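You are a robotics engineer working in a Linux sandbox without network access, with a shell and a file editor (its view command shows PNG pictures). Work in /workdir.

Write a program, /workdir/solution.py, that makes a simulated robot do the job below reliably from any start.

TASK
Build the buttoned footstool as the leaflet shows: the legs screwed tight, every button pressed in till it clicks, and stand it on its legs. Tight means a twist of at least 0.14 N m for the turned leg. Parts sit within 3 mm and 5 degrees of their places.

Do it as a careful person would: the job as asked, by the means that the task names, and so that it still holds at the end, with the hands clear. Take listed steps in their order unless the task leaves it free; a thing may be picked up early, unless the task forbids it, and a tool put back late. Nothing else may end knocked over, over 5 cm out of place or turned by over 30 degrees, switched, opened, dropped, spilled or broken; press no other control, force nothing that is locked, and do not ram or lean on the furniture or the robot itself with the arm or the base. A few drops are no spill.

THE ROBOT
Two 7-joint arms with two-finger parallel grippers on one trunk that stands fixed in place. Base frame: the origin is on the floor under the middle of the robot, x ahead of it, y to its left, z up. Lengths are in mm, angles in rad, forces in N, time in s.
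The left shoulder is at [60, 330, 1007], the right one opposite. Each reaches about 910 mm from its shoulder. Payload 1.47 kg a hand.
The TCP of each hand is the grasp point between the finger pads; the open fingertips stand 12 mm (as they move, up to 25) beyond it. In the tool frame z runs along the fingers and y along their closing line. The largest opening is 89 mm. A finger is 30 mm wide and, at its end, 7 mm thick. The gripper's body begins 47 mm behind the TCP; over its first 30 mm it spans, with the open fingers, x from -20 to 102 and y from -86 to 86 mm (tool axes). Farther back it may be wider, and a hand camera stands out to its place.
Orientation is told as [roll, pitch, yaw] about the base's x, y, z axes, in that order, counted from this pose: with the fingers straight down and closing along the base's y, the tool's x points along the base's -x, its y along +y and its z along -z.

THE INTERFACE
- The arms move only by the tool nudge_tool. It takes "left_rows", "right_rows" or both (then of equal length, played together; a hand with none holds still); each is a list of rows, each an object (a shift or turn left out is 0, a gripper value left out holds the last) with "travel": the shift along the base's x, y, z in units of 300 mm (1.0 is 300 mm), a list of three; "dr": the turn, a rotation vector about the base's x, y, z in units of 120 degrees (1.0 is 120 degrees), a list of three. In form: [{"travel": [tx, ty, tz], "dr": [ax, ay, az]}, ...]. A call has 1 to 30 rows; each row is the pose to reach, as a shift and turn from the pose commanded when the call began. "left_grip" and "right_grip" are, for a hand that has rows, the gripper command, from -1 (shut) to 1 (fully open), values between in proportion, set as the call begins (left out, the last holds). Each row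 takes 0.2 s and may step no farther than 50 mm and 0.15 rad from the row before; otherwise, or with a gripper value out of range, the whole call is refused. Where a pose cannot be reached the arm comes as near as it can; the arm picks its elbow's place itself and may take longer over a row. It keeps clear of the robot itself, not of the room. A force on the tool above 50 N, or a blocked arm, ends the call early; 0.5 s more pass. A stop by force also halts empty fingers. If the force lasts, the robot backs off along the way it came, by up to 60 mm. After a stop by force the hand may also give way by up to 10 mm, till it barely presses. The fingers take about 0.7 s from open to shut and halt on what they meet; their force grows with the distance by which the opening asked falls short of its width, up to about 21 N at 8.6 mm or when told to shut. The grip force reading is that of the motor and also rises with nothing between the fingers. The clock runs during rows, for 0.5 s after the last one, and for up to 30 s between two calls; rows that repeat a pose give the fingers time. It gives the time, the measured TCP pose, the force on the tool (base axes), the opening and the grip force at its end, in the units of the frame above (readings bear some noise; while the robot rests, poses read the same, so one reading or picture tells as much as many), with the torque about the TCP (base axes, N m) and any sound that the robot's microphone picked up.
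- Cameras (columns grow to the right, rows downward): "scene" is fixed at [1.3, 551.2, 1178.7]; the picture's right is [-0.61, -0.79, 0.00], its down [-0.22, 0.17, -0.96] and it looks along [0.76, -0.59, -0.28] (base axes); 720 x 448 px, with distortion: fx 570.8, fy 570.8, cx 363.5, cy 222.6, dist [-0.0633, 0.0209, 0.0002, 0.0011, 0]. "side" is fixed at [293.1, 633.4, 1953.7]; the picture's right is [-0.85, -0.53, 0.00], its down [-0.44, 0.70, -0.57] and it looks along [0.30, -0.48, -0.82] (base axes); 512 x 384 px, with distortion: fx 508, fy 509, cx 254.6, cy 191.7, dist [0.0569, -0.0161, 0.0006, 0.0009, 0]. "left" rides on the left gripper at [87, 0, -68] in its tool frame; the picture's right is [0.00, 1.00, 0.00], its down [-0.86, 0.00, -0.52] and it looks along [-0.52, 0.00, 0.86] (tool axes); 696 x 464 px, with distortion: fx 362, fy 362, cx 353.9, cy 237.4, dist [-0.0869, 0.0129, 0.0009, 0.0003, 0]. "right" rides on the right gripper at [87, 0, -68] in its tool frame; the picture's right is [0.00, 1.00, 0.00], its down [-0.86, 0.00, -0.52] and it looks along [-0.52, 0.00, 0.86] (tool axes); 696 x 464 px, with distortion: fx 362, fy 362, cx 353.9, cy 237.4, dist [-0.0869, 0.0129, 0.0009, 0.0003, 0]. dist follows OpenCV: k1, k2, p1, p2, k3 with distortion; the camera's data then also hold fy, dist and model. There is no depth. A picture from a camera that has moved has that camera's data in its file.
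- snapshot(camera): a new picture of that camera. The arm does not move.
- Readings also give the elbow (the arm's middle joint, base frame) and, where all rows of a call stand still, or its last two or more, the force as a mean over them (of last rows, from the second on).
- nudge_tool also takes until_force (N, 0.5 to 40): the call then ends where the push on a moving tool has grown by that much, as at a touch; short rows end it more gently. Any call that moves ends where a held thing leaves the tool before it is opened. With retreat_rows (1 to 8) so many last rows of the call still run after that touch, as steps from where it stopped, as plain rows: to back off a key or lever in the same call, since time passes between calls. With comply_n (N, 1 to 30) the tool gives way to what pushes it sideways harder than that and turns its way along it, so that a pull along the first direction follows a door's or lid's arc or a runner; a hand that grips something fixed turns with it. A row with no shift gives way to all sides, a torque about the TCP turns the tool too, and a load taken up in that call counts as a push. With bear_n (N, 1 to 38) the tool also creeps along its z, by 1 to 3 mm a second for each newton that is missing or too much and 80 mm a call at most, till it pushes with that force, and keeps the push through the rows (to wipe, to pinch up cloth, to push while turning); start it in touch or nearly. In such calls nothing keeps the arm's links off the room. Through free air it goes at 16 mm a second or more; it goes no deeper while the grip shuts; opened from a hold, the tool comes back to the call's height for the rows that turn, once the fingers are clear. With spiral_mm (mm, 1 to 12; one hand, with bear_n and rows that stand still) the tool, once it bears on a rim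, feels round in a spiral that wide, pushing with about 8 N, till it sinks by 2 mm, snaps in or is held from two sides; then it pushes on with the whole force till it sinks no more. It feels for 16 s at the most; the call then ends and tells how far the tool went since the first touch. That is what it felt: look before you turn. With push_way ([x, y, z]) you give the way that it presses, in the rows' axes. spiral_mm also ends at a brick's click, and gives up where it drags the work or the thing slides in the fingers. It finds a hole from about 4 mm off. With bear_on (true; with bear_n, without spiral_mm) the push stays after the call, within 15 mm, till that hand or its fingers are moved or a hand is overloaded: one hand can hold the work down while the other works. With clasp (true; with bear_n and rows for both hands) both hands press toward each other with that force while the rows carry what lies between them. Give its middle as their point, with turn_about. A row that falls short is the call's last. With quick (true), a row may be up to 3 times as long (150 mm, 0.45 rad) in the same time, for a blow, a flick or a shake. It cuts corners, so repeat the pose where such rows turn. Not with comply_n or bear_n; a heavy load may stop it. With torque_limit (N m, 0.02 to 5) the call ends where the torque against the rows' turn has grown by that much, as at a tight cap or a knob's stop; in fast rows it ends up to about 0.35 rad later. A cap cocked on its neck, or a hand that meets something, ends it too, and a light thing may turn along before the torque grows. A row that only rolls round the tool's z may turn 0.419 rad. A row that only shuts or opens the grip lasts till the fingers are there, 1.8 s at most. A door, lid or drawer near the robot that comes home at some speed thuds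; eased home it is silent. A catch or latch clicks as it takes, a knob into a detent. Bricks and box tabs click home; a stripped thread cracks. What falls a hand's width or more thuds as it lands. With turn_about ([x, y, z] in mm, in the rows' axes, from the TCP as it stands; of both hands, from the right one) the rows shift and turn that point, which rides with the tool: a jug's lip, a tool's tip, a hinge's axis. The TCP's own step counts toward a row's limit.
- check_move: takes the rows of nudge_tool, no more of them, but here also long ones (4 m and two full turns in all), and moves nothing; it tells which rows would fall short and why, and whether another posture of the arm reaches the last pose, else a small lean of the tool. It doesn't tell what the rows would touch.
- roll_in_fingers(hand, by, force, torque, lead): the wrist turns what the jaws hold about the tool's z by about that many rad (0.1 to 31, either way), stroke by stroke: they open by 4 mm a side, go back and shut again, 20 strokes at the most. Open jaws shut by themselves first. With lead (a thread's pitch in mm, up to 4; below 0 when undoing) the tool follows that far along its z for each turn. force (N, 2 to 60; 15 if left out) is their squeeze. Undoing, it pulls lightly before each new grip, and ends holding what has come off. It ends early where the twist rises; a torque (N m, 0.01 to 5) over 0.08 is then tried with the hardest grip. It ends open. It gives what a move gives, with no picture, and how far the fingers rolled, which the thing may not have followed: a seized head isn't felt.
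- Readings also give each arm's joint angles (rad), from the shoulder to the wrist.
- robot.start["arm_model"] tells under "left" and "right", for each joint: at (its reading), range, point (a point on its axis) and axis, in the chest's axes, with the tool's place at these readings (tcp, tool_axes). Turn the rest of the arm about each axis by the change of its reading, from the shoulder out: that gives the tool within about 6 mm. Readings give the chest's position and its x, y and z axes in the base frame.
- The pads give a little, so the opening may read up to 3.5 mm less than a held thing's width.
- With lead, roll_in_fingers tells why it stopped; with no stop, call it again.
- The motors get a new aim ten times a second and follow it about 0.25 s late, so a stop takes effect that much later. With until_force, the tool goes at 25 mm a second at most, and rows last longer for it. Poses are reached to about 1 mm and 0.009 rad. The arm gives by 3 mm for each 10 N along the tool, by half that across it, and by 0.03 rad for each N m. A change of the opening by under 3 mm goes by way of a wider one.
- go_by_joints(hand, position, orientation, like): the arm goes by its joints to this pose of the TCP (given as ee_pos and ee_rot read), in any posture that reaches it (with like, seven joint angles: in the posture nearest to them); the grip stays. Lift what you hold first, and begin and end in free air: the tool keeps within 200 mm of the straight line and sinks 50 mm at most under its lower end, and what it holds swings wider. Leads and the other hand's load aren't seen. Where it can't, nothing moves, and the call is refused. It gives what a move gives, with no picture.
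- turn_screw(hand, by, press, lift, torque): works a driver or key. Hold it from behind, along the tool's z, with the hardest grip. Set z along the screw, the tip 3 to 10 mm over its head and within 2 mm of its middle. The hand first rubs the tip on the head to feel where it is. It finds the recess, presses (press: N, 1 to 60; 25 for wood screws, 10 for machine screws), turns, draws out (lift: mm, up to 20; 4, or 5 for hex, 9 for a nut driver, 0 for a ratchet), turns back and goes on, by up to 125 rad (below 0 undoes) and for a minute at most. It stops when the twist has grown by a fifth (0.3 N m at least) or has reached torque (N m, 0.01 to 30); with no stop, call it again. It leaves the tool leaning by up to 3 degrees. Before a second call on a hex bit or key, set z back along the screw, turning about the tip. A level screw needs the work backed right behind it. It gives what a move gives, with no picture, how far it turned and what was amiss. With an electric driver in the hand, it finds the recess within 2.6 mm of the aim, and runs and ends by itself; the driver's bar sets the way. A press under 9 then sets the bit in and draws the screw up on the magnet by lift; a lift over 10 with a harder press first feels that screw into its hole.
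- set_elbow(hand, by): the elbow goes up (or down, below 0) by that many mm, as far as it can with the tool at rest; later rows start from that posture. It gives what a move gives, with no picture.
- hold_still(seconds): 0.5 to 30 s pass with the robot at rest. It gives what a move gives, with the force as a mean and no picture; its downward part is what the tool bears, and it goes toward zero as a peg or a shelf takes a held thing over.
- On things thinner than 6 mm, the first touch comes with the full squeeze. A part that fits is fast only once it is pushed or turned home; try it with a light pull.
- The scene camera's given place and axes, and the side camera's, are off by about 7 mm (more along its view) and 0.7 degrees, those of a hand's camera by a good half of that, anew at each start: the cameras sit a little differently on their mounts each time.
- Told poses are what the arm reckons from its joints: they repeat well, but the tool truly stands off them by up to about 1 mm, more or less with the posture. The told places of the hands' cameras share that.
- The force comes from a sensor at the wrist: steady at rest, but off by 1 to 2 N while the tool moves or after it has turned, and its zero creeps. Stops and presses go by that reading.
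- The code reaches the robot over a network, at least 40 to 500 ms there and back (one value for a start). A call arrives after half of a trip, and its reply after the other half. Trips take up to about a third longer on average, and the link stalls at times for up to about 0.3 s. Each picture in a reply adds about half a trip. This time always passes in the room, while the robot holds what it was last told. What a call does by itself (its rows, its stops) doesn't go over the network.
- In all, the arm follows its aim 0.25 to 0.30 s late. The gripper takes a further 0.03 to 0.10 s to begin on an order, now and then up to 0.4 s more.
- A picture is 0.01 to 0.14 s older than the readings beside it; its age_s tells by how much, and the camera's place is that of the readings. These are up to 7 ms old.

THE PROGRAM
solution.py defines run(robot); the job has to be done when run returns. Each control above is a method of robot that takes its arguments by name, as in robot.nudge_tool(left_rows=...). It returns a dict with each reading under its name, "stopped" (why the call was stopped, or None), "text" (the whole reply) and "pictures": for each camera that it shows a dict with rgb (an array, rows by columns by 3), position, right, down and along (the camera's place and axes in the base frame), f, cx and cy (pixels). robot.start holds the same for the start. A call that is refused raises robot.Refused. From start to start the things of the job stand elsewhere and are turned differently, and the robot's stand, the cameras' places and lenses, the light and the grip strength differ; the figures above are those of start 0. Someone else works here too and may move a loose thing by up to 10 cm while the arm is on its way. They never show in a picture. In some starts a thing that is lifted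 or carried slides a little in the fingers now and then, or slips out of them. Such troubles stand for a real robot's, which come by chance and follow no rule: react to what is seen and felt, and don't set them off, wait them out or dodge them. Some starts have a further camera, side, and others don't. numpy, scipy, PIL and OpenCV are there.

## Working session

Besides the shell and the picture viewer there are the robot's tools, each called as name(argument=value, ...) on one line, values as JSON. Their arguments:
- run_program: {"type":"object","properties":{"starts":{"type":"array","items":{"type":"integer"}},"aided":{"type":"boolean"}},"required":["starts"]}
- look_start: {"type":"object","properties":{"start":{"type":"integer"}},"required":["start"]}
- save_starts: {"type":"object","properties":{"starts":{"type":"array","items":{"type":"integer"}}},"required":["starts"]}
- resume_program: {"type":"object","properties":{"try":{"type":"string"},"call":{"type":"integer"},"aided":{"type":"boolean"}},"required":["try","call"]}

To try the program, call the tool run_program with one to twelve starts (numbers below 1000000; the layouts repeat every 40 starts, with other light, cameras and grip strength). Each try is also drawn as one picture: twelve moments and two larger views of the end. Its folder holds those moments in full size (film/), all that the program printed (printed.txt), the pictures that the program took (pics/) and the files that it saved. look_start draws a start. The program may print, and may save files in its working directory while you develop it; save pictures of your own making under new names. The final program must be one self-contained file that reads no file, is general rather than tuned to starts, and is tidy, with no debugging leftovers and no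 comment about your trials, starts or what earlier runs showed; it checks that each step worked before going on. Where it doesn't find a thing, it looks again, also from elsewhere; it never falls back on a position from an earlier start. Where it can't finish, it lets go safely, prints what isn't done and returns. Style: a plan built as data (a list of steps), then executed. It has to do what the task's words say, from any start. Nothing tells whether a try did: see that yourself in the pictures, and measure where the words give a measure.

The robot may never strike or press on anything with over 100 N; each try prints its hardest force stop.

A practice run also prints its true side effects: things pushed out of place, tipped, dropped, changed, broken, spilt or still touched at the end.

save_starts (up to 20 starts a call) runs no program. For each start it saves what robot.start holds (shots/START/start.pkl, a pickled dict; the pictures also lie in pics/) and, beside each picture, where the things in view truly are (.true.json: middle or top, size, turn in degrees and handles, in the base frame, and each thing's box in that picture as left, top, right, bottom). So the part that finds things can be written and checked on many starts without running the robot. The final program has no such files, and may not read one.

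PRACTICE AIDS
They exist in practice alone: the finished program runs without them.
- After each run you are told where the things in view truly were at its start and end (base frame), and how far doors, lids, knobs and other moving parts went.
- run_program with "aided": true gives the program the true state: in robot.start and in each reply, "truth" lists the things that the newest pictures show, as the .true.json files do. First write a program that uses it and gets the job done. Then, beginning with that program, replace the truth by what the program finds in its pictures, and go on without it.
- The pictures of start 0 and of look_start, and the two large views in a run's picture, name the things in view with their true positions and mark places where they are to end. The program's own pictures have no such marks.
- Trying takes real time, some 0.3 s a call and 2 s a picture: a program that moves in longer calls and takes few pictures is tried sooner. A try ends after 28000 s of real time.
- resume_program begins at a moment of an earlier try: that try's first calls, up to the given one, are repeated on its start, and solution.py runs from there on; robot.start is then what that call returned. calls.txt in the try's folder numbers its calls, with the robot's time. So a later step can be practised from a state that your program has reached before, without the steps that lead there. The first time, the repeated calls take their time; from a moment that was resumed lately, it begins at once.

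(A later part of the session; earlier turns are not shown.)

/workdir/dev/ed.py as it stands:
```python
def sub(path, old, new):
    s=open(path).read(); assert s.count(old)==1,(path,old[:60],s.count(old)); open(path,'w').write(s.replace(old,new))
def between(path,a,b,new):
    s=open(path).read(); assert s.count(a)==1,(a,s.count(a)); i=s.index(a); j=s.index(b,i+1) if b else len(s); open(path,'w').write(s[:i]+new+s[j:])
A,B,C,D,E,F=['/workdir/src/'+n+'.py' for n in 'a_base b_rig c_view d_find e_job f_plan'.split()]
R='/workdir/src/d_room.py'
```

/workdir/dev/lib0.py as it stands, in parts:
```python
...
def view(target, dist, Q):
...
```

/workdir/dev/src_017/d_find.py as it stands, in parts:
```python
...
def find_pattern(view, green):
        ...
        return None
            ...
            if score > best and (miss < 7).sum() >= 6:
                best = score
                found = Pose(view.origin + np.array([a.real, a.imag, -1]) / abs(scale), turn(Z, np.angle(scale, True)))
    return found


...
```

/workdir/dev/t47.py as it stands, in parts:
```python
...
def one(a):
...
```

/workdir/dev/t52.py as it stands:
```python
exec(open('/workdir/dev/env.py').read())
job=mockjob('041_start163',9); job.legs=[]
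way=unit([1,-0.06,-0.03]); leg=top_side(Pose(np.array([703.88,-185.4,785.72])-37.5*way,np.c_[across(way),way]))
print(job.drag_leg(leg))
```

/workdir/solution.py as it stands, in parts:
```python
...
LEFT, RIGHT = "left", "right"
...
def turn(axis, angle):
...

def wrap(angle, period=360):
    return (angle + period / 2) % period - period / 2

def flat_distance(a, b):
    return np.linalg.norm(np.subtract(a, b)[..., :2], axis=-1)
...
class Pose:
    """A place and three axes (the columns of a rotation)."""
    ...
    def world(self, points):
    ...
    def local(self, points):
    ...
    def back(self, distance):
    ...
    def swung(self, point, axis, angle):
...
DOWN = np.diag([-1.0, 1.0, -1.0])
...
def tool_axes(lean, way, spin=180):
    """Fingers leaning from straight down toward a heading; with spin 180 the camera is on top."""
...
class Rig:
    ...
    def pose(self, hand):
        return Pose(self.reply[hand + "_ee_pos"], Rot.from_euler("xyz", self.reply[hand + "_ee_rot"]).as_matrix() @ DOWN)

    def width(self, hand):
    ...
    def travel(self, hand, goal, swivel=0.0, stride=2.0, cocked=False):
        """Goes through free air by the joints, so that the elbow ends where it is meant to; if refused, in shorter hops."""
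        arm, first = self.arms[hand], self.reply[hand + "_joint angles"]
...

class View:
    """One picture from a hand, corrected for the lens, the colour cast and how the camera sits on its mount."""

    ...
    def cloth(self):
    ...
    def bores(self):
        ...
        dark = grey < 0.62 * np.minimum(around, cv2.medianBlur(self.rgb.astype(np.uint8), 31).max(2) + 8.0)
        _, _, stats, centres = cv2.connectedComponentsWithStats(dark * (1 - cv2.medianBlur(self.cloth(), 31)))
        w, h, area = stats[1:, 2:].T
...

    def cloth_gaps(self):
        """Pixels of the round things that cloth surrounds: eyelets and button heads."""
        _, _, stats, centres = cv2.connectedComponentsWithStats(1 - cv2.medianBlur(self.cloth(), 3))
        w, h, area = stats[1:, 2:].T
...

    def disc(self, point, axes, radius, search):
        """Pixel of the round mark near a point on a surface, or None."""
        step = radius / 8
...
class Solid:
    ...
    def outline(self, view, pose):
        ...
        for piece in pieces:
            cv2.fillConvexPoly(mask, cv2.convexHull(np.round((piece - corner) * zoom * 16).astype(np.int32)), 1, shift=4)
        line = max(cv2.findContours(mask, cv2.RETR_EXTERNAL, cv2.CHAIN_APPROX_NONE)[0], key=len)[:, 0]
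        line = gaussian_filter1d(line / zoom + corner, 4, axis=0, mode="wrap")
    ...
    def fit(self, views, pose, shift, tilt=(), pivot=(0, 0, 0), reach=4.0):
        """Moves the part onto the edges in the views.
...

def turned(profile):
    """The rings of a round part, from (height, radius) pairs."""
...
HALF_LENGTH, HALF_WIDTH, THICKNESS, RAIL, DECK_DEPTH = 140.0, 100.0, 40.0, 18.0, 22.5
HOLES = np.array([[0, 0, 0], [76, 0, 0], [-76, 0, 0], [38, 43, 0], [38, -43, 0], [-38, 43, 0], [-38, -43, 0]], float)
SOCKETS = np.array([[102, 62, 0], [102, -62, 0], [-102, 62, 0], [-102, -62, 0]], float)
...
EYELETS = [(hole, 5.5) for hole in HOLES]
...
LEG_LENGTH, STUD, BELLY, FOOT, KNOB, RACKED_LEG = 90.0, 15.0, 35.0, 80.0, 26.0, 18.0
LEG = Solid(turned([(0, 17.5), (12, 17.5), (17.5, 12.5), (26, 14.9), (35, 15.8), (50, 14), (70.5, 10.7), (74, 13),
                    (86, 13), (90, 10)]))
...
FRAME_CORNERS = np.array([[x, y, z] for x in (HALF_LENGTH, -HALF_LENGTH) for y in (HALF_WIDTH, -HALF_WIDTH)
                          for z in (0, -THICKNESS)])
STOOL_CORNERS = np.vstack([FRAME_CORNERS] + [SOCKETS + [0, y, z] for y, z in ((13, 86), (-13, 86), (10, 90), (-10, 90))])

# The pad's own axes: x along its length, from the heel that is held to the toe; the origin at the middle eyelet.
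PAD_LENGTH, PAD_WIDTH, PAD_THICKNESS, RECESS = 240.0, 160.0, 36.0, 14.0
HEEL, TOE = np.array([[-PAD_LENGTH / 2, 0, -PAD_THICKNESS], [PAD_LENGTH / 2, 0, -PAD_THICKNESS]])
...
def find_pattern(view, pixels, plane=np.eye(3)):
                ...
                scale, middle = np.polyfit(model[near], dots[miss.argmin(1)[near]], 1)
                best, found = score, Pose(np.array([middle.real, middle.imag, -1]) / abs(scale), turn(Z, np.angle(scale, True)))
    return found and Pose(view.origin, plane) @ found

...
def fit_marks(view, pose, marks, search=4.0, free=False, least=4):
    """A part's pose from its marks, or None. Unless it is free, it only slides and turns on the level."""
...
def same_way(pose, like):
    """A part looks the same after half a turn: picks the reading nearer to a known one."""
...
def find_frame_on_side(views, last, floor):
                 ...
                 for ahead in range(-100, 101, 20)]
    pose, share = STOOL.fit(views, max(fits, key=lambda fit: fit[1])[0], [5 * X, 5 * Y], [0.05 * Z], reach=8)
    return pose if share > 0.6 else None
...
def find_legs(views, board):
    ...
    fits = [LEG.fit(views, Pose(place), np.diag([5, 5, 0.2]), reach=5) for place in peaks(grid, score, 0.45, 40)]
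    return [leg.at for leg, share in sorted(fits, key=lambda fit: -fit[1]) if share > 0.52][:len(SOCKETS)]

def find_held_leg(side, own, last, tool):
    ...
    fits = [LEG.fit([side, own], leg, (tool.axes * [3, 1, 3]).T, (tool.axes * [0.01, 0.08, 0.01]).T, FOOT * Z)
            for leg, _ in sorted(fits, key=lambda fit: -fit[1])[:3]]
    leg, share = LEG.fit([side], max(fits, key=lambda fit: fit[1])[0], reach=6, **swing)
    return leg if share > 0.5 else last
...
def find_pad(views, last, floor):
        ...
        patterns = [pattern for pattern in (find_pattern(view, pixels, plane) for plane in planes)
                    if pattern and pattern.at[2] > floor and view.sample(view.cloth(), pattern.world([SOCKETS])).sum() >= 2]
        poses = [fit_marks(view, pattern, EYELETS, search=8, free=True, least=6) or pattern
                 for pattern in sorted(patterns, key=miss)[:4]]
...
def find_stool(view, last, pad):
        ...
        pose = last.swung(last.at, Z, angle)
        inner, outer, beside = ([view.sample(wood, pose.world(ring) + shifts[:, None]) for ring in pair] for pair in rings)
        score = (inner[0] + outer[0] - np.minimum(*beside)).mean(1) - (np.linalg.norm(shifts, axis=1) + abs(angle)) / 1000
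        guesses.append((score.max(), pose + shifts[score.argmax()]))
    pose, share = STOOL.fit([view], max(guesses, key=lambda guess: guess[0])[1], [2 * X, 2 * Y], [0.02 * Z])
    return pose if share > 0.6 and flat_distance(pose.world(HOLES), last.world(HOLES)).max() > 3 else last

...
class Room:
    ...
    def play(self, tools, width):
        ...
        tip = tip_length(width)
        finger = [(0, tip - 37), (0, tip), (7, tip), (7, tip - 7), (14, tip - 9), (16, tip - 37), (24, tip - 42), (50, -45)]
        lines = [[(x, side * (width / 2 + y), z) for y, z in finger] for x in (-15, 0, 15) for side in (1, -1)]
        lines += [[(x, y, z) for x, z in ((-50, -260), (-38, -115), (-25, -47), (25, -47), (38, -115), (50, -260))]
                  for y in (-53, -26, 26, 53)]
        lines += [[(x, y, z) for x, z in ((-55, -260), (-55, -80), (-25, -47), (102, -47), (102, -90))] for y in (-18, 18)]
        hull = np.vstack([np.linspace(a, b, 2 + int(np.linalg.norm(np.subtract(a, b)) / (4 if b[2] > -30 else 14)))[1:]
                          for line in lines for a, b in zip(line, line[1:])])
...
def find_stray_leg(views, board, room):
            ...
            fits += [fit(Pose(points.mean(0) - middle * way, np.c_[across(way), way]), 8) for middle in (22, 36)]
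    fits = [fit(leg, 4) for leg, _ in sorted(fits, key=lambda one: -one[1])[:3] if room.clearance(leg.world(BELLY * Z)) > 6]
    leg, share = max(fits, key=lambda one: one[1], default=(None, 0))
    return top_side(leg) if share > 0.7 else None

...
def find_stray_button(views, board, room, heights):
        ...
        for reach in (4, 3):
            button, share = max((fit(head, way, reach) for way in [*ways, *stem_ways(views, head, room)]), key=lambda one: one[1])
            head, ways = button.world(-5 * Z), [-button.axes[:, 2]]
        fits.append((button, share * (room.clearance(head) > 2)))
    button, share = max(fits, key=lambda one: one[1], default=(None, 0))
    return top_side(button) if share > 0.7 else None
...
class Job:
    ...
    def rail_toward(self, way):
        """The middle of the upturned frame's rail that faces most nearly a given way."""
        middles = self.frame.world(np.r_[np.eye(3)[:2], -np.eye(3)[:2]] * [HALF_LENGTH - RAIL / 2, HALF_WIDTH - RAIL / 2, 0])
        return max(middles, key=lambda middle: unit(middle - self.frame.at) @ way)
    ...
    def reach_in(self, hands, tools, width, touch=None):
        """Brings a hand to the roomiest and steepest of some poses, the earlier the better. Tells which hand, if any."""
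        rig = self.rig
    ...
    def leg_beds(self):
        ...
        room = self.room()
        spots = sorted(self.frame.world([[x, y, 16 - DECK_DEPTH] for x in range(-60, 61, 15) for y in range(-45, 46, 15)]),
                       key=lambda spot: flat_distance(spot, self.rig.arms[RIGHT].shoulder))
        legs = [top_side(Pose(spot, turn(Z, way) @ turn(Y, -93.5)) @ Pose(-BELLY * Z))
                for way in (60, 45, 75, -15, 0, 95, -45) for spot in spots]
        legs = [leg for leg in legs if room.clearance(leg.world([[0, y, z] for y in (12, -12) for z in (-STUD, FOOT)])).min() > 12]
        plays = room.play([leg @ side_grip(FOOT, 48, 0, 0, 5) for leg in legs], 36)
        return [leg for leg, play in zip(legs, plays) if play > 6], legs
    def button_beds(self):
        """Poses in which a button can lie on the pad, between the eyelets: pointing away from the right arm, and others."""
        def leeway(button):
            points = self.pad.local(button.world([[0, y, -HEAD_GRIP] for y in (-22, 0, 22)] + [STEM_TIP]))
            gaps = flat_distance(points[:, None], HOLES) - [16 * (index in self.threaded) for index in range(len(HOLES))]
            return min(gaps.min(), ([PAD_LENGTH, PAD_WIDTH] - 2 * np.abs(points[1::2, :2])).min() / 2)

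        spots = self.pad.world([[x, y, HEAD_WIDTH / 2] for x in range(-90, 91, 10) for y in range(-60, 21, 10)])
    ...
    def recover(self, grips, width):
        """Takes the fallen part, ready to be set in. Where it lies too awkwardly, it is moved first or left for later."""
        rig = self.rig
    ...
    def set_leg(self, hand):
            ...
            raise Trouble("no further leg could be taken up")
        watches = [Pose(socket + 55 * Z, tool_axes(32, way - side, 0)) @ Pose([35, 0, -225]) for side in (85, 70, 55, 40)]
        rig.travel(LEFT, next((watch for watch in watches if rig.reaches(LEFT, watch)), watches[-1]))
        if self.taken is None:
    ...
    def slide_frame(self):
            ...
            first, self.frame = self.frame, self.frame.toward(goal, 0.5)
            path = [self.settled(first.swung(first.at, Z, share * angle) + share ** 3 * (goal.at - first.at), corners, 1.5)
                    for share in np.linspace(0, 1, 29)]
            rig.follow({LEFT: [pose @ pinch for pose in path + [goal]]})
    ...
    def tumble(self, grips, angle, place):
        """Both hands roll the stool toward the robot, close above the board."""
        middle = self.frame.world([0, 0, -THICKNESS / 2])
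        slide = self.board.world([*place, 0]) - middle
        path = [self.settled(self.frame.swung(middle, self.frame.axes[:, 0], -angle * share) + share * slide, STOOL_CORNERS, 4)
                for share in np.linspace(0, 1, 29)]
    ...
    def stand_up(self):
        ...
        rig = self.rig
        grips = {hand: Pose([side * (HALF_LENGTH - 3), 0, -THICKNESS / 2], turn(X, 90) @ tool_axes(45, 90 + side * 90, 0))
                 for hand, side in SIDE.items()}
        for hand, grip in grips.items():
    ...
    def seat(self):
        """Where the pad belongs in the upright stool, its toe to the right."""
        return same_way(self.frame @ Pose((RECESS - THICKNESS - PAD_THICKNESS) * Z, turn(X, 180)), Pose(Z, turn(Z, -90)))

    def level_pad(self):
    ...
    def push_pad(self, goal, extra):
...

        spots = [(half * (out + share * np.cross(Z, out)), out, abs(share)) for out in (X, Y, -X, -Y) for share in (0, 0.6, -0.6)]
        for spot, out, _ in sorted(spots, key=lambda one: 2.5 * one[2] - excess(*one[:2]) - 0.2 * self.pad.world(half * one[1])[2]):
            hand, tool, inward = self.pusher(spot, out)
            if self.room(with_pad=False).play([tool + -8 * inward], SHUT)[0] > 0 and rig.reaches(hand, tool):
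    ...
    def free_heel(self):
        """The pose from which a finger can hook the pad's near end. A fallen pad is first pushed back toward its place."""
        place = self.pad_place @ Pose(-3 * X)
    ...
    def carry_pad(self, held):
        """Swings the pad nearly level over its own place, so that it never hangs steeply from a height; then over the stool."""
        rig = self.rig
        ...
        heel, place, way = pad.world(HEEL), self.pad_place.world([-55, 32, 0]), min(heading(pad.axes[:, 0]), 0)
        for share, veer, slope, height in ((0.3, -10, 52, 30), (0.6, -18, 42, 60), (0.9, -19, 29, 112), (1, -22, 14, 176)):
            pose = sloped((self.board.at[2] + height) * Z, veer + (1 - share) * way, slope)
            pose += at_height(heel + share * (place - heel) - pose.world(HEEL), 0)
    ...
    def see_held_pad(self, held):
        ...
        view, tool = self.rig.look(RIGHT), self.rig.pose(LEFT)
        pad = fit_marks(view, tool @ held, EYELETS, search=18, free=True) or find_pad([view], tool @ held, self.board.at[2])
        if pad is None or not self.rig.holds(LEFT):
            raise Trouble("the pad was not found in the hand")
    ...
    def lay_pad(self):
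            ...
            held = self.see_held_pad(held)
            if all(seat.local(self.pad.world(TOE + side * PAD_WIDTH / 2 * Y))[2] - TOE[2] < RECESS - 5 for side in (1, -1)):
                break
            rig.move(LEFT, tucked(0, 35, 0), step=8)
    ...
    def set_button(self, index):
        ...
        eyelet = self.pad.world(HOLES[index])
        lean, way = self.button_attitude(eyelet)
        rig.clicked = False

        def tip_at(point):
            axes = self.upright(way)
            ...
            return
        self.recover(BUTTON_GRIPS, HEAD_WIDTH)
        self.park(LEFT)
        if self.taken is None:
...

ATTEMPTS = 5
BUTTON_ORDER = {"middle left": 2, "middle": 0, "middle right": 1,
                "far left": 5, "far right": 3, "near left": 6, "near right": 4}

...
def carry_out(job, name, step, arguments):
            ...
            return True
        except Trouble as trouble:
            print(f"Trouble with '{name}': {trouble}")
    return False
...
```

```bash
cd /workdir && cat > /tmp/e.py <<'EOF'
exec(open('/workdir/dev/ed.py').read())
between(A,'def wrap(','def flat_distance','')
sub(B,'''        return Pose(self.reply[hand + "_ee_pos"], Rot.from_euler("xyz", self.reply[hand + "_ee_rot"]).as_matrix() @ DOWN)
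''','''        axes = Rot.from_euler("xyz", self.reply[hand + "_ee_rot"]).as_matrix() @ DOWN
        return Pose(self.reply[hand + "_ee_pos"], axes)
''')
sub(B,"Goes through free air by the joints, so that the elbow ends where it is meant to; if refused, in shorter hops.","Goes through free air by the joints, to a chosen posture; if refused, in shorter hops.")
sub(C,'''class View:
''','''def blobs(mask, least_area, fullness, most_width, stretch):
    """The centres of the compact patches of a mask."""
    _, _, stats, centres = cv2.connectedComponentsWithStats(mask)
    long, short, area = stats[1:, 2:4].max(1), stats[1:, 2:4].min(1), stats[1:, 4]
    compact = (area > fullness * long * short) & (long < stretch * short)
    return centres[1:][compact & (area >= least_area) & (long < most_width)]


class View:
''')
between(C,"        _, _, stats, centres = cv2.connectedComponentsWithStats(dark *","\n    def cloth_gaps","        return blobs(dark * (1 - cv2.medianBlur(self.cloth(), 31)), 5, 0.5, 26, 2.6)\n")
between(C,"        _, _, stats, centres = cv2.connectedComponentsWithStats(1 -","\n    def disc","        return blobs(1 - cv2.medianBlur(self.cloth(), 3), 40, 0.55, 80, 2)\n")
sub(C,'''            cv2.fillConvexPoly(mask, cv2.convexHull(np.round((piece - corner) * zoom * 16).astype(np.int32)), 1, shift=4)
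''','''            hull = cv2.convexHull(np.round((piece - corner) * zoom * 16).astype(np.int32))
            cv2.fillConvexPoly(mask, hull, 1, shift=4)
''')
sub(D,"np.vstack([FRAME_CORNERS] + [SOCKETS","np.vstack([FRAME_CORNERS]\n                          + [SOCKETS")
sub(D,'''                best, found = score, Pose(np.array([middle.real, middle.imag, -1]) / abs(scale), turn(Z, np.angle(scale, True)))
''','''                best = score
                found = Pose(np.array([middle.real, middle.imag, -1]) / abs(scale), turn(Z, np.angle(scale, True)))
''')
sub(D,"if pattern and pattern.at[2] > floor and view.sample","if pattern and pattern.at[2] > floor\n                    and view.sample")
sub(D,'''for ring in pair] for pair in rings)
        score = (inner[0] + outer[0] - np.minimum(*beside)).mean(1) - (np.linalg.norm(shifts, axis=1) + abs(angle)) / 1000
''','''for ring in pair]
                                for pair in rings)
        score = (inner[0] + outer[0] - np.minimum(*beside)).mean(1)
        score -= (np.linalg.norm(shifts, axis=1) + abs(angle)) / 1000
''')
sub(R,"(14, tip - 9), (16, tip - 37), (24","(14, tip - 9), (16, tip - 37),\n                  (24")
sub(R,"(102, -90))] for y in (-18, 18)]","(102, -90))]\n                  for y in (-18, 18)]")
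sub(C,'''def turned(profile):''','''def best_fits(fits, count):
    """The poses of the best few of some fits."""
    return [pose for pose, _ in sorted(fits, key=lambda fit: -fit[1])[:count]]


def best_fit(fits):
    return max(fits, key=lambda fit: fit[1], default=(None, 0.0))


def turned(profile):''')
sub(R,'''for leg, _ in sorted(fits, key=lambda one: -one[1])[:3] if room.clearance(leg.world(BELLY * Z)) > 6]
    leg, share = max(fits, key=lambda one: one[1], default=(None, 0))
''','''for leg in best_fits(fits, 3) if room.clearance(leg.world(BELLY * Z)) > 6]
    leg, share = best_fit(fits)
''')
sub(R,"max((fit(head, way, reach) for way in [*ways, *stem_ways(views, head, room)]), key=lambda one: one[1])","best_fit(fit(head, way, reach) for way in [*ways, *stem_ways(views, head, room)])")
sub(R,"button, share = max(fits, key=lambda one: one[1], default=(None, 0))","button, share = best_fit(fits)")
sub(D,"STOOL.fit(views, max(fits, key=lambda fit: fit[1])[0],","STOOL.fit(views, best_fit(fits)[0],")
sub(D,"return [leg.at for leg, share in sorted(fits, key=lambda fit: -fit[1]) if share > 0.52][:len(SOCKETS)]","return best_fits([(leg.at, share) for leg, share in fits if share > 0.52], len(SOCKETS))")
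sub(D,'''for leg, _ in sorted(fits, key=lambda fit: -fit[1])[:3]]
    leg, share = LEG.fit([side], max(fits, key=lambda fit: fit[1])[0],''','''for leg in best_fits(fits, 3)]
    leg, share = LEG.fit([side], best_fit(fits)[0],''')
sub(E,"self.frame.world(np.r_[np.eye(3)[:2], -np.eye(3)[:2]] * [HALF","self.frame.world(np.array([X, Y, -X, -Y]) * [HALF")
sub(E,"Brings a hand to the roomiest and steepest of some poses, the earlier the better. Tells which hand, if any.","Brings a hand to the roomiest, steepest and earliest of some poses. Tells which hand, if any.")
sub(E,'''        spots = sorted(self.frame.world([[x, y, 16 - DECK_DEPTH] for x in range(-60, 61, 15) for y in range(-45, 46, 15)]),
                       key=lambda spot: flat_distance(spot, self.rig.arms[RIGHT].shoulder))
''','''        deck = self.frame.world([[x, y, 16 - DECK_DEPTH] for x in range(-60, 61, 15) for y in range(-45, 46, 15)])
        spots = sorted(deck, key=lambda spot: flat_distance(spot, self.rig.arms[RIGHT].shoulder))
''')
sub(E,'''        legs = [leg for leg in legs if room.clearance(leg.world([[0, y, z] for y in (12, -12) for z in (-STUD, FOOT)])).min() > 12]
''','''        ends = [[0, y, z] for y in (12, -12) for z in (-STUD, FOOT)]
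        legs = [leg for leg in legs if room.clearance(leg.world(ends)).min() > 12]
''')
sub(E,"Poses in which a button can lie on the pad, between the eyelets: pointing away from the right arm, and others.","Poses in which a button can lie between the pad's eyelets: pointing away from the right arm, and others.")
sub(E,'''            gaps = flat_distance(points[:, None], HOLES) - [16 * (index in self.threaded) for index in range(len(HOLES))]
''','''            gaps = flat_distance(points[:, None], HOLES)
            gaps[:, list(self.threaded)] -= 16
''')
sub(E,"Takes the fallen part, ready to be set in. Where it lies too awkwardly, it is moved first or left for later.","Takes the fallen part, ready to be set in. If it lies awkwardly, it is moved first or left for later.")
sub(E,"@ Pose([35, 0, -225]) for side in (85","@ Pose([35, 0, -225])\n                   for side in (85")
sub(E,'''            path = [self.settled(first.swung(first.at, Z, share * angle) + share ** 3 * (goal.at - first.at), corners, 1.5)
''','''            slide = goal.at - first.at
            path = [self.settled(first.swung(first.at, Z, share * angle) + share ** 3 * slide, corners, 1.5)
''')
sub(E,'''        middle = self.frame.world([0, 0, -THICKNESS / 2])
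''','''        middle, axis = self.frame.world([0, 0, -THICKNESS / 2]), self.frame.axes[:, 0]
''')
sub(E,"self.frame.swung(middle, self.frame.axes[:, 0], -angle","self.frame.swung(middle, axis, -angle")
sub(E,"-THICKNESS / 2], turn(X, 90) @ tool_axes(45","-THICKNESS / 2],\n                            turn(X, 90) @ tool_axes(45")
sub(E,'''        return same_way(self.frame @ Pose((RECESS - THICKNESS - PAD_THICKNESS) * Z, turn(X, 180)), Pose(Z, turn(Z, -90)))
''','''        seat = self.frame @ Pose((RECESS - THICKNESS - PAD_THICKNESS) * Z, turn(X, 180))
        return same_way(seat, Pose(Z, turn(Z, -90)))
''')
between(E,"        spots = [(half * (out + share","            hand, tool, inward = self.pusher",'''        def merit(spot, out):
            off_middle = abs(spot / (half + Z) @ np.cross(Z, out))
            return excess(spot, out) + 0.2 * self.pad.world(half * out)[2] - 2.5 * off_middle

        spots = [(half * (out + share * np.cross(Z, out)), out) for out in (X, Y, -X, -Y) for share in (0, 0.6, -0.6)]
        for spot, out in sorted(spots, key=lambda one: -merit(*one)):
''')
sub(E,"The pose from which a finger can hook the pad's near end. A fallen pad is first pushed back toward its place.","The pose from which a finger can hook the pad's near end. A pad out of its place is first pushed back.")
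sub(E,"Swings the pad nearly level over its own place, so that it never hangs steeply from a height; then over the stool.","Swings the pad nearly level while it rises from its place, then carries it over the stool.")
sub(E,'''        for share, veer, slope, height in ((0.3, -10, 52, 30), (0.6, -18, 42, 60), (0.9, -19, 29, 112), (1, -22, 14, 176)):
''','''        stages = [(0.3, -10, STEEP, 30), (0.6, -18, 42, 60), (0.9, -19, 29, 112), (1, -22, 14, 176)]
        for share, veer, slope, height in stages:
''')
sub(E,'''        pad = fit_marks(view, tool @ held, EYELETS, search=18, free=True) or find_pad([view], tool @ held, self.board.at[2])
''','''        pad = (fit_marks(view, tool @ held, EYELETS, search=18, free=True)
               or find_pad([view], tool @ held, self.board.at[2]))
''')
sub(E,'''            if all(seat.local(self.pad.world(TOE + side * PAD_WIDTH / 2 * Y))[2] - TOE[2] < RECESS - 5 for side in (1, -1)):
''','''            corners = self.pad.world([TOE + side * PAD_WIDTH / 2 * Y for side in (1, -1)])
            if seat.local(corners)[:, 2].max() - TOE[2] < RECESS - 5:
''')
sub(E,'''        lean, way = self.button_attitude(eyelet)
        rig.clicked = False
''','''        lean, way = self.button_attitude(eyelet)
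''')
sub(E,'''            return
        self.recover(BUTTON_GRIPS''','''            return
        rig.clicked = False
        self.recover(BUTTON_GRIPS''')
sub(F,'''ATTEMPTS = 5
''','''ATTEMPTS = 5
MISHAPS = (Trouble, ValueError, cv2.error)  # the last two come from pictures that make no sense
''')
sub(F,'''        except Trouble as trouble:
            print(f"Trouble with '{name}\'''','''        except MISHAPS as trouble:
            print(f"Trouble with '{name}\'''')
EOF
python3 /tmp/e.py; python3 dev/mk.py --final; python3 dev/lint.py; awk 'length>120' solution.py; python3 dev/t48.py | grep -c "True"; python3 dev/t52.py | tail -1; grep -n "#" solution.py | grep -v "# ----"
```

```text
unused def run
1902 lines; >120: 0 max 120
14
True
105:CAMERA = np.array([87, 0, -68])  # in the tool's axes
106:WRIST = 247.0  # behind the TCP
107:STRETCH = 730.0  # from the shoulder to the wrist
108:WALL_RAIL = (-435, 1125)  # y and z of the rail along the wall beside the right elbow
109:TUCK = {LEFT: 0.0, RIGHT: -0.6}  # swivel (rad) that keeps a low elbow away from it
526:# The frame's own axes: x along its length, z toward the legs, the origin in the middle of its underside.
533:# A leg's heights count from its collar toward its foot.
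543:# The pad's own axes: x along its length, from the heel that is held to the toe; the origin at the middle eyelet.
547:PLAIN_CLOTH = -56 * Y  # far from all eyelets
550:# A button's heights count from the top of its head.
942:TIGHT = 0.25  # N m
944:FINGER_ROOM = 25  # beside a rail
945:HOOK = 38  # the slope of the finger that goes under the pad
946:STEEP = 52  # the pad's slope at which that finger can slide deeper
950:# Places and attitudes (lean, way, spin) from which the left hand sees all parts; the right hand mirrors them.
955:# Grips on a fallen part: the hands, the opening and the arguments of grips_round. With the first, it can be set in.
991:        self.board = None  # the kit's board: its origin under the middle button, y along their row
992:        self.bounds = None  # the near, right and left bounds of the free room on the board
993:        self.fixtures = []  # the table, the board and its racks, as blocks
997:        self.rack = []  # the legs' places in their rack
999:        self.stray = None  # the pose of a leg or button that has fallen
1000:        self.balked = []  # tool poses that a hand set out for and did not get to
1002:        self.taken = None  # the right hand's pose where it took the leg or button that it holds
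1003:        self.held = None  # the pose of that part in the hand
1004:        self.hinge = None  # the tool's axis about which it leans from that part
1010:        self.threaded = set()  # the eyelets that have a button
1851:MISHAPS = (Trouble, ValueError, cv2.error)  # the last two come from pictures that make no sense
```

```bash
cd /workdir && cp -r src dev/src_044; cp solution.py dev/sol_044.py; grep -n "log(\|open(\|pickle\|truth" solution.py | grep -v "np.log"
```

```text
(no output)
```

run_program(starts=[20,21,22,23,24,25,26,27,28,29,30,31], aided=false)

```text
start 20: the program ran to its end; ended at 833 s after 438 calls; force stops 0; side effects: none; picture: runs/044_start20/film.png
truly, at the start (base frame, mm): footstool frame middle [744.0, 7.0, 789.0], turned -90.0 degrees; stool pad middle [754.0, 267.0, 799.0], turned 0.0 degrees; turned leg middle [665.0, -278.0, 824.0], turned -90.0 degrees; turned leg middle [664.0, -203.0, 824.0], turned -90.0 degrees; turned leg middle [750.0, -278.0, 824.0], turned -90.0 degrees; turned leg middle [749.0, -203.0, 824.0], turned -90.0 degrees; covered button middle [582.0, 174.0, 794.0], turned -90.0 degrees; covered button middle [582.0, 118.0, 794.0], turned -90.0 degrees; covered button middle [582.0, 62.0, 794.0], turned -90.0 degrees; covered button middle [582.0, 6.0, 794.0], turned -90.0 degrees; covered button middle [583.0, -50.0, 794.0], turned -90.0 degrees; covered button middle [583.0, -106.0, 794.0], turned -90.0 degrees; covered button middle [583.0, -162.0, 794.0], turned -90.0 degrees
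truly, at the end (base frame, mm): footstool frame middle [715.0, -30.0, 879.0], turned 89.0 degrees; stool pad middle [716.0, -29.0, 903.0], turned -91.0 degrees; turned leg middle [775.0, -133.0, 821.0], turned -110.0 degrees; turned leg middle [651.0, -131.0, 821.0], turned 164.0 degrees; turned leg middle [779.0, 71.0, 821.0], turned -124.0 degrees; turned leg middle [655.0, 73.0, 821.0], turned 75.0 degrees; covered button middle [716.0, 46.0, 906.0], turned -79.0 degrees; covered button middle [715.0, -30.0, 906.0], turned -83.0 degrees; covered button middle [714.0, -106.0, 906.0], turned -87.0 degrees; covered button middle [759.0, 8.0, 906.0], turned -80.0 degrees; covered button middle [758.0, -68.0, 906.0], turned -89.0 degrees; covered button middle [673.0, 9.0, 906.0], turned -80.0 degrees; covered button middle [672.0, -67.0, 906.0], turned -86.0 degrees
The footstool is built and stands on its legs.

start 21: the program ran to its end; ended at 834 s after 436 calls; force stops 0; side effects: none; picture: runs/044_start21/film.png
truly, at the start (base frame, mm): footstool frame middle [739.0, 20.0, 789.0], turned -91.0 degrees; stool pad middle [752.0, 280.0, 799.0], turned -1.0 degrees; turned leg middle [656.0, -264.0, 824.0], turned -91.0 degrees; turned leg middle [657.0, -189.0, 824.0], turned -91.0 degrees; turned leg middle [741.0, -265.0, 824.0], turned -91.0 degrees; turned leg middle [742.0, -190.0, 824.0], turned -91.0 degrees; covered button middle [580.0, 189.0, 794.0], turned -91.0 degrees; covered button middle [579.0, 133.0, 794.0], turned -91.0 degrees; covered button middle [578.0, 77.0, 794.0], turned -91.0 degrees; covered button middle [578.0, 21.0, 794.0], turned -91.0 degrees; covered button middle [577.0, -35.0, 794.0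], turned -91.0 degrees; covered button middle [576.0, -91.0, 794.0], turned -91.0 degrees; covered button middle [576.0, -147.0, 794.0], turned -91.0 degrees; grey job board middle [719.0, 20.0, 779.0], turned -91.0 degrees
truly, at the end (base frame, mm): footstool frame middle [710.0, -16.0, 879.0], turned 88.0 degrees; stool pad middle [710.0, -17.0, 903.0], turned -92.0 degrees; turned leg middle [769.0, -119.0, 821.0], turned -113.0 degrees; turned leg middle [645.0, -116.0, 821.0], turned 164.0 degrees; turned leg middle [774.0, 85.0, 821.0], turned -84.0 degrees; turned leg middle [650.0, 88.0, 821.0], turned 74.0 degrees; covered button middle [712.0, 60.0, 906.0], turned -74.0 degrees; covered button middle [710.0, -16.0, 906.0], turned -82.0 degrees; covered button middle [707.0, -92.0, 906.0], turned -88.0 degrees; covered button middle [754.0, 21.0, 906.0], turned -79.0 degrees; covered button middle [751.0, -55.0, 906.0], turned -85.0 degrees; covered button middle [668.0, 23.0, 906.0], turned -76.0 degrees; covered button middle [666.0, -53.0, 906.0], turned -83.0 degrees
The footstool is built and stands on its legs.

start 22: the program ran to its end; ended at 943 s after 446 calls; force stops 0; side effects: none; picture: runs/044_start22/film.png
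truly, at the start (base frame, mm): footstool frame middle [744.0, 16.0, 789.0], turned -89.0 degrees; stool pad middle [749.0, 276.0, 799.0], turned 1.0 degrees; turned leg middle [670.0, -271.0, 824.0], turned -89.0 degrees; turned leg middle [668.0, -196.0, 824.0], turned -89.0 degrees; turned leg middle [755.0, -269.0, 824.0], turned -89.0 degrees; turned leg middle [753.0, -194.0, 824.0], turned -89.0 degrees; covered button middle [579.0, 180.0, 794.0], turned -89.0 degrees; covered button middle [580.0, 124.0, 794.0], turned -89.0 degrees; covered button middle [582.0, 68.0, 794.0], turned -89.0 degrees; covered button middle [583.0, 12.0, 794.0], turned -89.0 degrees; covered button middle [584.0, -44.0, 794.0], turned -89.0 degrees; covered button middle [585.0, -100.0, 794.0], turned -89.0 degrees; covered button middle [586.0, -156.0, 794.0], turned -89.0 degrees
truly, at the end (base frame, mm): footstool frame middle [717.0, -20.0, 879.0], turned 90.0 degrees; stool pad middle [717.0, -19.0, 903.0], turned -90.0 degrees; turned leg middle [779.0, -121.0, 821.0], turned -108.0 degrees; turned leg middle [655.0, -122.0, 821.0], turned 164.0 degrees; turned leg middle [779.0, 83.0, 821.0], turned -122.0 degrees; turned leg middle [655.0, 82.0, 821.0], turned 75.0 degrees; covered button middle [717.0, 56.0, 906.0], turned -76.0 degrees; covered button middle [717.0, -20.0, 906.0], turned -81.0 degrees; covered button middle [717.0, -96.0, 906.0], turned -90.0 degrees; covered button middle [760.0, 19.0, 906.0], turned -80.0 degrees; covered button middle [674.0, -58.0, 906.0], turned -85.0 degrees
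The footstool is built and stands on its legs.

start 23: the program ran to its end; ended at 939 s after 445 calls; force stops 0; side effects: none; picture: runs/044_start23/film.png
truly, at the start (base frame, mm): footstool frame middle [752.0, 9.0, 789.0], turned -93.0 degrees; stool pad middle [773.0, 268.0, 799.0], turned -3.0 degrees; turned leg middle [659.0, -272.0, 824.0], turned -93.0 degrees; turned leg middle [662.0, -197.0, 824.0], turned -93.0 degrees; turned leg middle [743.0, -276.0, 824.0], turned -93.0 degrees; turned leg middle [747.0, -201.0, 824.0], turned -93.0 degrees; covered button middle [598.0, 184.0, 794.0], turned -93.0 degrees; covered button middle [595.0, 128.0, 794.0], turned -93.0 degrees; covered button middle [593.0, 72.0, 794.0], turned -93.0 degrees; covered button middle [590.0, 16.0, 794.0], turned -93.0 degrees; covered button middle [587.0, -40.0, 794.0], turned -93.0 degrees; covered button middle [585.0, -96.0, 794.0], turned -93.0 degrees; covered button middle [582.0, -152.0, 794.0], turned -93.0 degrees
truly, at the end (base frame, mm): footstool frame middle [721.0, -26.0, 879.0], turned 86.0 degrees; stool pad middle [721.0, -25.0, 903.0], turned -94.0 degrees; turned leg middle [776.0, -131.0, 821.0], turned -113.0 degrees; turned leg middle [653.0, -124.0, 821.0], turned 162.0 degrees; turned leg middle [789.0, 72.0, 821.0], turned -126.0 degrees; turned leg middle [665.0, 80.0, 821.0], turned 73.0 degrees; covered button middle [726.0, 50.0, 906.0], turned -72.0 degrees; covered button middle [721.0, -26.0, 906.0], turned -83.0 degrees; covered button middle [716.0, -101.0, 906.0], turned -78.0 degrees; covered button middle [766.0, 10.0, 906.0], turned -84.0 degrees; covered button middle [761.0, -66.0, 906.0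], turned -87.0 degrees; covered button middle [680.0, 15.0, 906.0], turned -72.0 degrees; covered button middle [676.0, -61.0, 906.0], turned -83.0 degrees
The footstool is built and stands on its legs.

start 24: the program ran to its end; ended at 902 s after 445 calls; force stops 0; side effects: none; picture: runs/044_start24/film.png
truly, at the start (base frame, mm): footstool frame middle [744.0, 22.0, 789.0], turned -91.0 degrees; stool pad middle [760.0, 282.0, 799.0], turned -1.0 degrees; turned leg middle [657.0, -261.0, 824.0], turned -91.0 degrees; turned leg middle [659.0, -186.0, 824.0], turned -91.0 degrees; turned leg middle [742.0, -263.0, 824.0], turned -91.0 degrees; turned leg middle [744.0, -188.0, 824.0], turned -91.0 degrees; covered button middle [586.0, 193.0, 794.0], turned -91.0 degrees; covered button middle [585.0, 137.0, 794.0], turned -91.0 degrees; covered button middle [584.0, 81.0, 794.0], turned -91.0 degrees; covered button middle [582.0, 25.0, 794.0], turned -91.0 degrees; covered button middle [581.0, -31.0, 794.0], turned -91.0 degrees; covered button middle [580.0, -87.0, 794.0], turned -91.0 degrees; covered button middle [578.0, -143.0, 794.0], turned -91.0 degrees
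truly, at the end (base frame, mm): footstool frame middle [714.0, -13.0, 879.0], turned 87.0 degrees; stool pad middle [713.0, -12.0, 903.0], turned -92.0 degrees; turned leg middle [771.0, -117.0, 821.0], turned -108.0 degrees; turned leg middle [647.0, -112.0, 821.0], turned 166.0 degrees; turned leg middle [780.0, 86.0, 821.0], turned -125.0 degrees; turned leg middle [656.0, 92.0, 821.0], turned 73.0 degrees; covered button middle [717.0, 63.0, 906.0], turned -75.0 degrees; covered button middle [714.0, -13.0, 906.0], turned -83.0 degrees; covered button middle [710.0, -89.0, 906.0], turned -85.0 degrees; covered button middle [758.0, 23.0, 906.0], turned -78.0 degrees; covered button middle [755.0, -53.0, 906.0], turned -86.0 degrees; covered button middle [672.0, 27.0, 906.0], turned -75.0 degrees; covered button middle [669.0, -49.0, 906.0], turned -84.0 degrees
The footstool is built and stands on its legs.

start 25: the program ran to its end; ended at 865 s after 436 calls; force stops 0; side effects: none; picture: runs/044_start25/film.png
truly, at the start (base frame, mm): footstool frame middle [715.0, -17.0, 789.0], turned -90.0 degrees; stool pad middle [726.0, 243.0, 799.0], turned 0.0 degrees; turned leg middle [635.0, -302.0, 824.0], turned -90.0 degrees; turned leg middle [635.0, -227.0, 824.0], turned -90.0 degrees; turned leg middle [720.0, -302.0, 824.0], turned -90.0 degrees; turned leg middle [720.0, -227.0, 824.0], turned -90.0 degrees; covered button middle [554.0, 150.0, 794.0], turned -90.0 degrees; covered button middle [554.0, 94.0, 794.0], turned -90.0 degrees; covered button middle [554.0, 38.0, 794.0], turned -90.0 degrees; covered button middle [554.0, -18.0, 794.0], turned -90.0 degrees; covered button middle [554.0, -74.0, 794.0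], turned -90.0 degrees; covered button middle [554.0, -130.0, 794.0], turned -90.0 degrees; covered button middle [554.0, -186.0, 794.0], turned -90.0 degrees; grey job board middle [695.0, -17.0, 779.0], turned -90.0 degrees
truly, at the end (base frame, mm): footstool frame middle [687.0, -52.0, 879.0], turned 89.0 degrees; stool pad middle [687.0, -51.0, 903.0], turned -91.0 degrees; turned leg middle [747.0, -155.0, 821.0], turned -112.0 degrees; turned leg middle [623.0, -153.0, 821.0], turned 160.0 degrees; turned leg middle [751.0, 49.0, 821.0], turned -125.0 degrees; turned leg middle [627.0, 51.0, 821.0], turned 78.0 degrees; covered button middle [688.0, 24.0, 906.0], turned -79.0 degrees; covered button middle [687.0, -52.0, 906.0], turned -84.0 degrees; covered button middle [685.0, -128.0, 906.0], turned -90.0 degrees; covered button middle [731.0, -15.0, 906.0], turned -82.0 degrees; covered button middle [729.0, -91.0, 906.0], turned -89.0 degrees; covered button middle [645.0, -13.0, 906.0], turned -78.0 degrees; covered button middle [643.0, -89.0, 906.0], turned -85.0 degrees; grey job board middle [696.0, -17.0, 779.0], turned -90.0 degrees
The footstool is built and stands on its legs.

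start 26: the program ran to its end; ended at 861 s after 462 calls; force stops 0; side effects: none; picture: runs/044_start26/film.png
truly, at the start (base frame, mm): footstool frame middle [739.0, -16.0, 789.0], turned -91.0 degrees; stool pad middle [754.0, 244.0, 799.0], turned -1.0 degrees; turned leg middle [654.0, -299.0, 824.0], turned -91.0 degrees; turned leg middle [656.0, -224.0, 824.0], turned -91.0 degrees; turned leg middle [739.0, -301.0, 824.0], turned -91.0 degrees; turned leg middle [741.0, -226.0, 824.0], turned -91.0 degrees; covered button middle [581.0, 154.0, 794.0], turned -91.0 degrees; covered button middle [580.0, 98.0, 794.0], turned -91.0 degrees; covered button middle [579.0, 42.0, 794.0], turned -91.0 degrees; covered button middle [578.0, -14.0, 794.0], turned -91.0 degrees; covered button middle [577.0, -70.0, 794.0], turned -91.0 degrees; covered button middle [576.0, -126.0, 794.0], turned -91.0 degrees; covered button middle [575.0, -182.0, 794.0], turned -91.0 degrees; grey job board middle [719.0, -16.0, 779.0], turned -91.0 degrees
truly, at the end (base frame, mm): footstool frame middle [711.0, -50.0, 879.0], turned 88.0 degrees; stool pad middle [711.0, -50.0, 903.0], turned -93.0 degrees; turned leg middle [769.0, -155.0, 821.0], turned 41.0 degrees; turned leg middle [645.0, -150.0, 821.0], turned 162.0 degrees; turned leg middle [777.0, 49.0, 821.0], turned -125.0 degrees; turned leg middle [653.0, 54.0, 821.0], turned 77.0 degrees; covered button middle [714.0, 26.0, 906.0], turned -77.0 degrees; covered button middle [711.0, -50.0, 906.0], turned -69.0 degrees; covered button middle [708.0, -126.0, 906.0], turned -87.0 degrees; covered button middle [756.0, -14.0, 906.0], turned -71.0 degrees; covered button middle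 [753.0, -90.0, 906.0], turned -89.0 degrees; covered button middle [670.0, -11.0, 906.0], turned -78.0 degrees; covered button middle [667.0, -87.0, 906.0], turned -84.0 degrees; grey job board middle [720.0, -16.0, 779.0], turned -91.0 degrees
The footstool is built and stands on its legs.

start 27: the program ran to its end; ended at 845 s after 435 calls; force stops 0; side effects: none; picture: runs/044_start27/film.png
truly, at the start (base frame, mm): footstool frame middle [746.0, 38.0, 789.0], turned -91.0 degrees; stool pad middle [761.0, 297.0, 799.0], turned -1.0 degrees; turned leg middle [659.0, -245.0, 824.0], turned -91.0 degrees; turned leg middle [661.0, -170.0, 824.0], turned -91.0 degrees; turned leg middle [744.0, -247.0, 824.0], turned -91.0 degrees; turned leg middle [746.0, -172.0, 824.0], turned -91.0 degrees; covered button middle [588.0, 208.0, 794.0], turned -91.0 degrees; covered button middle [586.0, 152.0, 794.0], turned -91.0 degrees; covered button middle [585.0, 97.0, 794.0], turned -91.0 degrees; covered button middle [584.0, 41.0, 794.0], turned -91.0 degrees; covered button middle [583.0, -15.0, 794.0], turned -91.0 degrees; covered button middle [581.0, -71.0, 794.0], turned -91.0 degrees; covered button middle [580.0, -127.0, 794.0], turned -91.0 degrees
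truly, at the end (base frame, mm): footstool frame middle [716.0, 4.0, 879.0], turned 87.0 degrees; stool pad middle [715.0, 5.0, 903.0], turned -93.0 degrees; turned leg middle [773.0, -101.0, 821.0], turned -111.0 degrees; turned leg middle [649.0, -95.0, 821.0], turned 126.0 degrees; turned leg middle [782.0, 103.0, 821.0], turned -125.0 degrees; turned leg middle [658.0, 109.0, 821.0], turned 74.0 degrees; covered button middle [719.0, 80.0, 906.0], turned -69.0 degrees; covered button middle [716.0, 4.0, 906.0], turned -74.0 degrees; covered button middle [712.0, -72.0, 906.0], turned -81.0 degrees; covered button middle [760.0, 40.0, 906.0], turned -77.0 degrees; covered button middle [757.0, -36.0, 906.0], turned -81.0 degrees; covered button middle [674.0, 44.0, 906.0], turned -74.0 degrees; covered button middle [671.0, -32.0, 906.0], turned -78.0 degrees
The footstool is built and stands on its legs.

start 28: the program ran to its end; ended at 876 s after 447 calls; force stops 0; side effects: none; picture: runs/044_start28/film.png
truly, at the start (base frame, mm): footstool frame middle [733.0, -11.0, 789.0], turned -88.0 degrees; stool pad middle [733.0, 249.0, 799.0], turned 2.0 degrees; turned leg middle [665.0, -299.0, 824.0], turned -88.0 degrees; turned leg middle [662.0, -224.0, 824.0], turned -88.0 degrees; turned leg middle [750.0, -295.0, 824.0], turned -88.0 degrees; turned leg middle [747.0, -221.0, 824.0], turned -88.0 degrees; covered button middle [565.0, 150.0, 794.0], turned -88.0 degrees; covered button middle [568.0, 94.0, 794.0], turned -88.0 degrees; covered button middle [570.0, 38.0, 794.0], turned -88.0 degrees; covered button middle [572.0, -18.0, 794.0], turned -88.0 degrees; covered button middle [574.0, -74.0, 794.0], turned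 -88.0 degrees; covered button middle [576.0, -130.0, 794.0], turned -88.0 degrees; covered button middle [578.0, -186.0, 794.0], turned -88.0 degrees; grey job board middle [713.0, -12.0, 779.0], turned -88.0 degrees
truly, at the end (base frame, mm): footstool frame middle [705.0, -48.0, 879.0], turned 92.0 degrees; stool pad middle [706.0, -47.0, 903.0], turned -88.0 degrees; turned leg middle [770.0, -148.0, 821.0], turned -108.0 degrees; turned leg middle [646.0, -152.0, 821.0], turned 163.0 degrees; turned leg middle [764.0, 56.0, 821.0], turned -124.0 degrees; turned leg middle [640.0, 52.0, 821.0], turned 77.0 degrees; covered button middle [703.0, 28.0, 906.0], turned -78.0 degrees; covered button middle [705.0, -48.0, 906.0], turned -85.0 degrees; covered button middle [708.0, -124.0, 906.0], turned -91.0 degrees; covered button middle [747.0, -9.0, 906.0], turned -83.0 degrees; covered button middle [749.0, -85.0, 906.0], turned -90.0 degrees; covered button middle [661.0, -12.0, 906.0], turned -77.0 degrees; covered button middle [664.0, -88.0, 906.0], turned -87.0 degrees; grey job board middle [714.0, -12.0, 779.0], turned -88.0 degrees
The footstool is built and stands on its legs.

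start 29: the program ran to its end; ended at 887 s after 435 calls; force stops 0; side effects: none; picture: runs/044_start29/film.png
truly, at the start (base frame, mm): footstool frame middle [748.0, -16.0, 789.0], turned -92.0 degrees; stool pad middle [768.0, 244.0, 799.0], turned -2.0 degrees; turned leg middle [658.0, -298.0, 824.0], turned -92.0 degrees; turned leg middle [661.0, -223.0, 824.0], turned -92.0 degrees; turned leg middle [743.0, -301.0, 824.0], turned -92.0 degrees; turned leg middle [746.0, -226.0, 824.0], turned -92.0 degrees; covered button middle [593.0, 157.0, 794.0], turned -92.0 degrees; covered button middle [591.0, 101.0, 794.0], turned -92.0 degrees; covered button middle [589.0, 45.0, 794.0], turned -92.0 degrees; covered button middle [587.0, -11.0, 794.0], turned -92.0 degrees; covered button middle [585.0, -67.0, 794.0], turned -92.0 degrees; covered button middle [583.0, -123.0, 794.0], turned -92.0 degrees; covered button middle [581.0, -179.0, 794.0], turned -92.0 degrees; grey job board middle [728.0, -15.0, 779.0], turned -92.0 degrees
truly, at the end (base frame, mm): footstool frame middle [718.0, -48.0, 879.0], turned 87.0 degrees; stool pad middle [718.0, -47.0, 903.0], turned -93.0 degrees; turned leg middle [774.0, -154.0, 821.0], turned -115.0 degrees; turned leg middle [650.0, -147.0, 821.0], turned 160.0 degrees; turned leg middle [786.0, 50.0, 821.0], turned -125.0 degrees; turned leg middle [662.0, 57.0, 821.0], turned 76.0 degrees; covered button middle [723.0, 27.0, 906.0], turned -79.0 degrees; covered button middle [718.0, -48.0, 906.0], turned -83.0 degrees; covered button middle [714.0, -124.0, 906.0], turned -90.0 degrees; covered button middle [763.0, -13.0, 906.0], turned -77.0 degrees; covered button middle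 [759.0, -89.0, 906.0], turned -87.0 degrees; covered button middle [678.0, -8.0, 906.0], turned -78.0 degrees; covered button middle [673.0, -84.0, 906.0], turned -83.0 degrees; grey job board middle [728.0, -15.0, 779.0], turned -92.0 degrees
The footstool is built and stands on its legs.

start 30: the program ran to its end; ended at 887 s after 440 calls; force stops 0; side effects: none; picture: runs/044_start30/film.png
truly, at the start (base frame, mm): footstool frame middle [749.0, -13.0, 789.0], turned -93.0 degrees; stool pad middle [774.0, 246.0, 799.0], turned -3.0 degrees; turned leg middle [652.0, -293.0, 824.0], turned -93.0 degrees; turned leg middle [657.0, -218.0, 824.0], turned -93.0 degrees; turned leg middle [737.0, -298.0, 824.0], turned -93.0 degrees; turned leg middle [742.0, -223.0, 824.0], turned -93.0 degrees; covered button middle [597.0, 163.0, 794.0], turned -93.0 degrees; covered button middle [594.0, 108.0, 794.0], turned -93.0 degrees; covered button middle [591.0, 52.0, 794.0], turned -93.0 degrees; covered button middle [587.0, -4.0, 794.0], turned -93.0 degrees; covered button middle [584.0, -60.0, 794.0], turned -93.0 degrees; covered button middle [581.0, -116.0, 794.0], turned -93.0 degrees; covered button middle [578.0, -172.0, 794.0], turned -93.0 degrees; grey job board middle [729.0, -12.0, 779.0], turned -93.0 degrees
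truly, at the end (base frame, mm): footstool frame middle [721.0, -43.0, 879.0], turned 85.0 degrees; stool pad middle [722.0, -43.0, 903.0], turned -95.0 degrees; turned leg middle [774.0, -150.0, 821.0], turned -113.0 degrees; turned leg middle [650.0, -140.0, 821.0], turned 161.0 degrees; turned leg middle [791.0, 53.0, 821.0], turned -128.0 degrees; turned leg middle [667.0, 64.0, 821.0], turned 74.0 degrees; covered button middle [727.0, 33.0, 906.0], turned -77.0 degrees; covered button middle [721.0, -43.0, 906.0], turned -84.0 degrees; covered button middle [714.0, -119.0, 906.0], turned -89.0 degrees; covered button middle [767.0, -9.0, 906.0], turned -86.0 degrees; covered button middle [760.0, -84.0, 906.0], turned -88.0 degrees; covered button middle [681.0, -2.0, 906.0], turned -78.0 degrees; covered button middle [675.0, -77.0, 906.0], turned -82.0 degrees; grey job board middle [729.0, -12.0, 779.0], turned -93.0 degrees
The footstool is built and stands on its legs.

start 31: the program ran to its end; ended at 845 s after 445 calls; force stops 0; side effects: none; picture: runs/044_start31/film.png
truly, at the start (base frame, mm): footstool frame middle [726.0, -13.0, 789.0], turned -91.0 degrees; stool pad middle [743.0, 246.0, 799.0], turned -1.0 degrees; turned leg middle [639.0, -296.0, 824.0], turned -91.0 degrees; turned leg middle [641.0, -221.0, 824.0], turned -91.0 degrees; turned leg middle [724.0, -298.0, 824.0], turned -91.0 degrees; turned leg middle [726.0, -223.0, 824.0], turned -91.0 degrees; covered button middle [569.0, 158.0, 794.0], turned -92.0 degrees; covered button middle [567.0, 102.0, 794.0], turned -92.0 degrees; covered button middle [566.0, 46.0, 794.0], turned -92.0 degrees; covered button middle [564.0, -10.0, 794.0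], turned -92.0 degrees; covered button middle [563.0, -66.0, 794.0], turned -92.0 degrees; covered button middle [561.0, -122.0, 794.0], turned -92.0 degrees; covered button middle [560.0, -178.0, 794.0], turned -92.0 degrees
truly, at the end (base frame, mm): footstool frame middle [696.0, -47.0, 879.0], turned 87.0 degrees; stool pad middle [697.0, -46.0, 903.0], turned -93.0 degrees; turned leg middle [753.0, -152.0, 821.0], turned -114.0 degrees; turned leg middle [629.0, -145.0, 821.0], turned 158.0 degrees; turned leg middle [764.0, 52.0, 821.0], turned -127.0 degrees; turned leg middle [640.0, 58.0, 821.0], turned 75.0 degrees; covered button middle [700.0, 29.0, 906.0], turned -76.0 degrees; covered button middle [696.0, -47.0, 906.0], turned -82.0 degrees; covered button middle [692.0, -123.0, 906.0], turned -90.0 degrees; covered button middle [741.0, -11.0, 906.0], turned -82.0 degrees; covered button middle [737.0, -87.0, 906.0], turned -87.0 degrees; covered button middle [656.0, -6.0, 906.0], turned -75.0 degrees; covered button middle [651.0, -82.0, 906.0], turned -82.0 degrees; grey job board middle [706.0, -13.0, 779.0], turned -91.0 degrees
The footstool is built and stands on its legs.
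```

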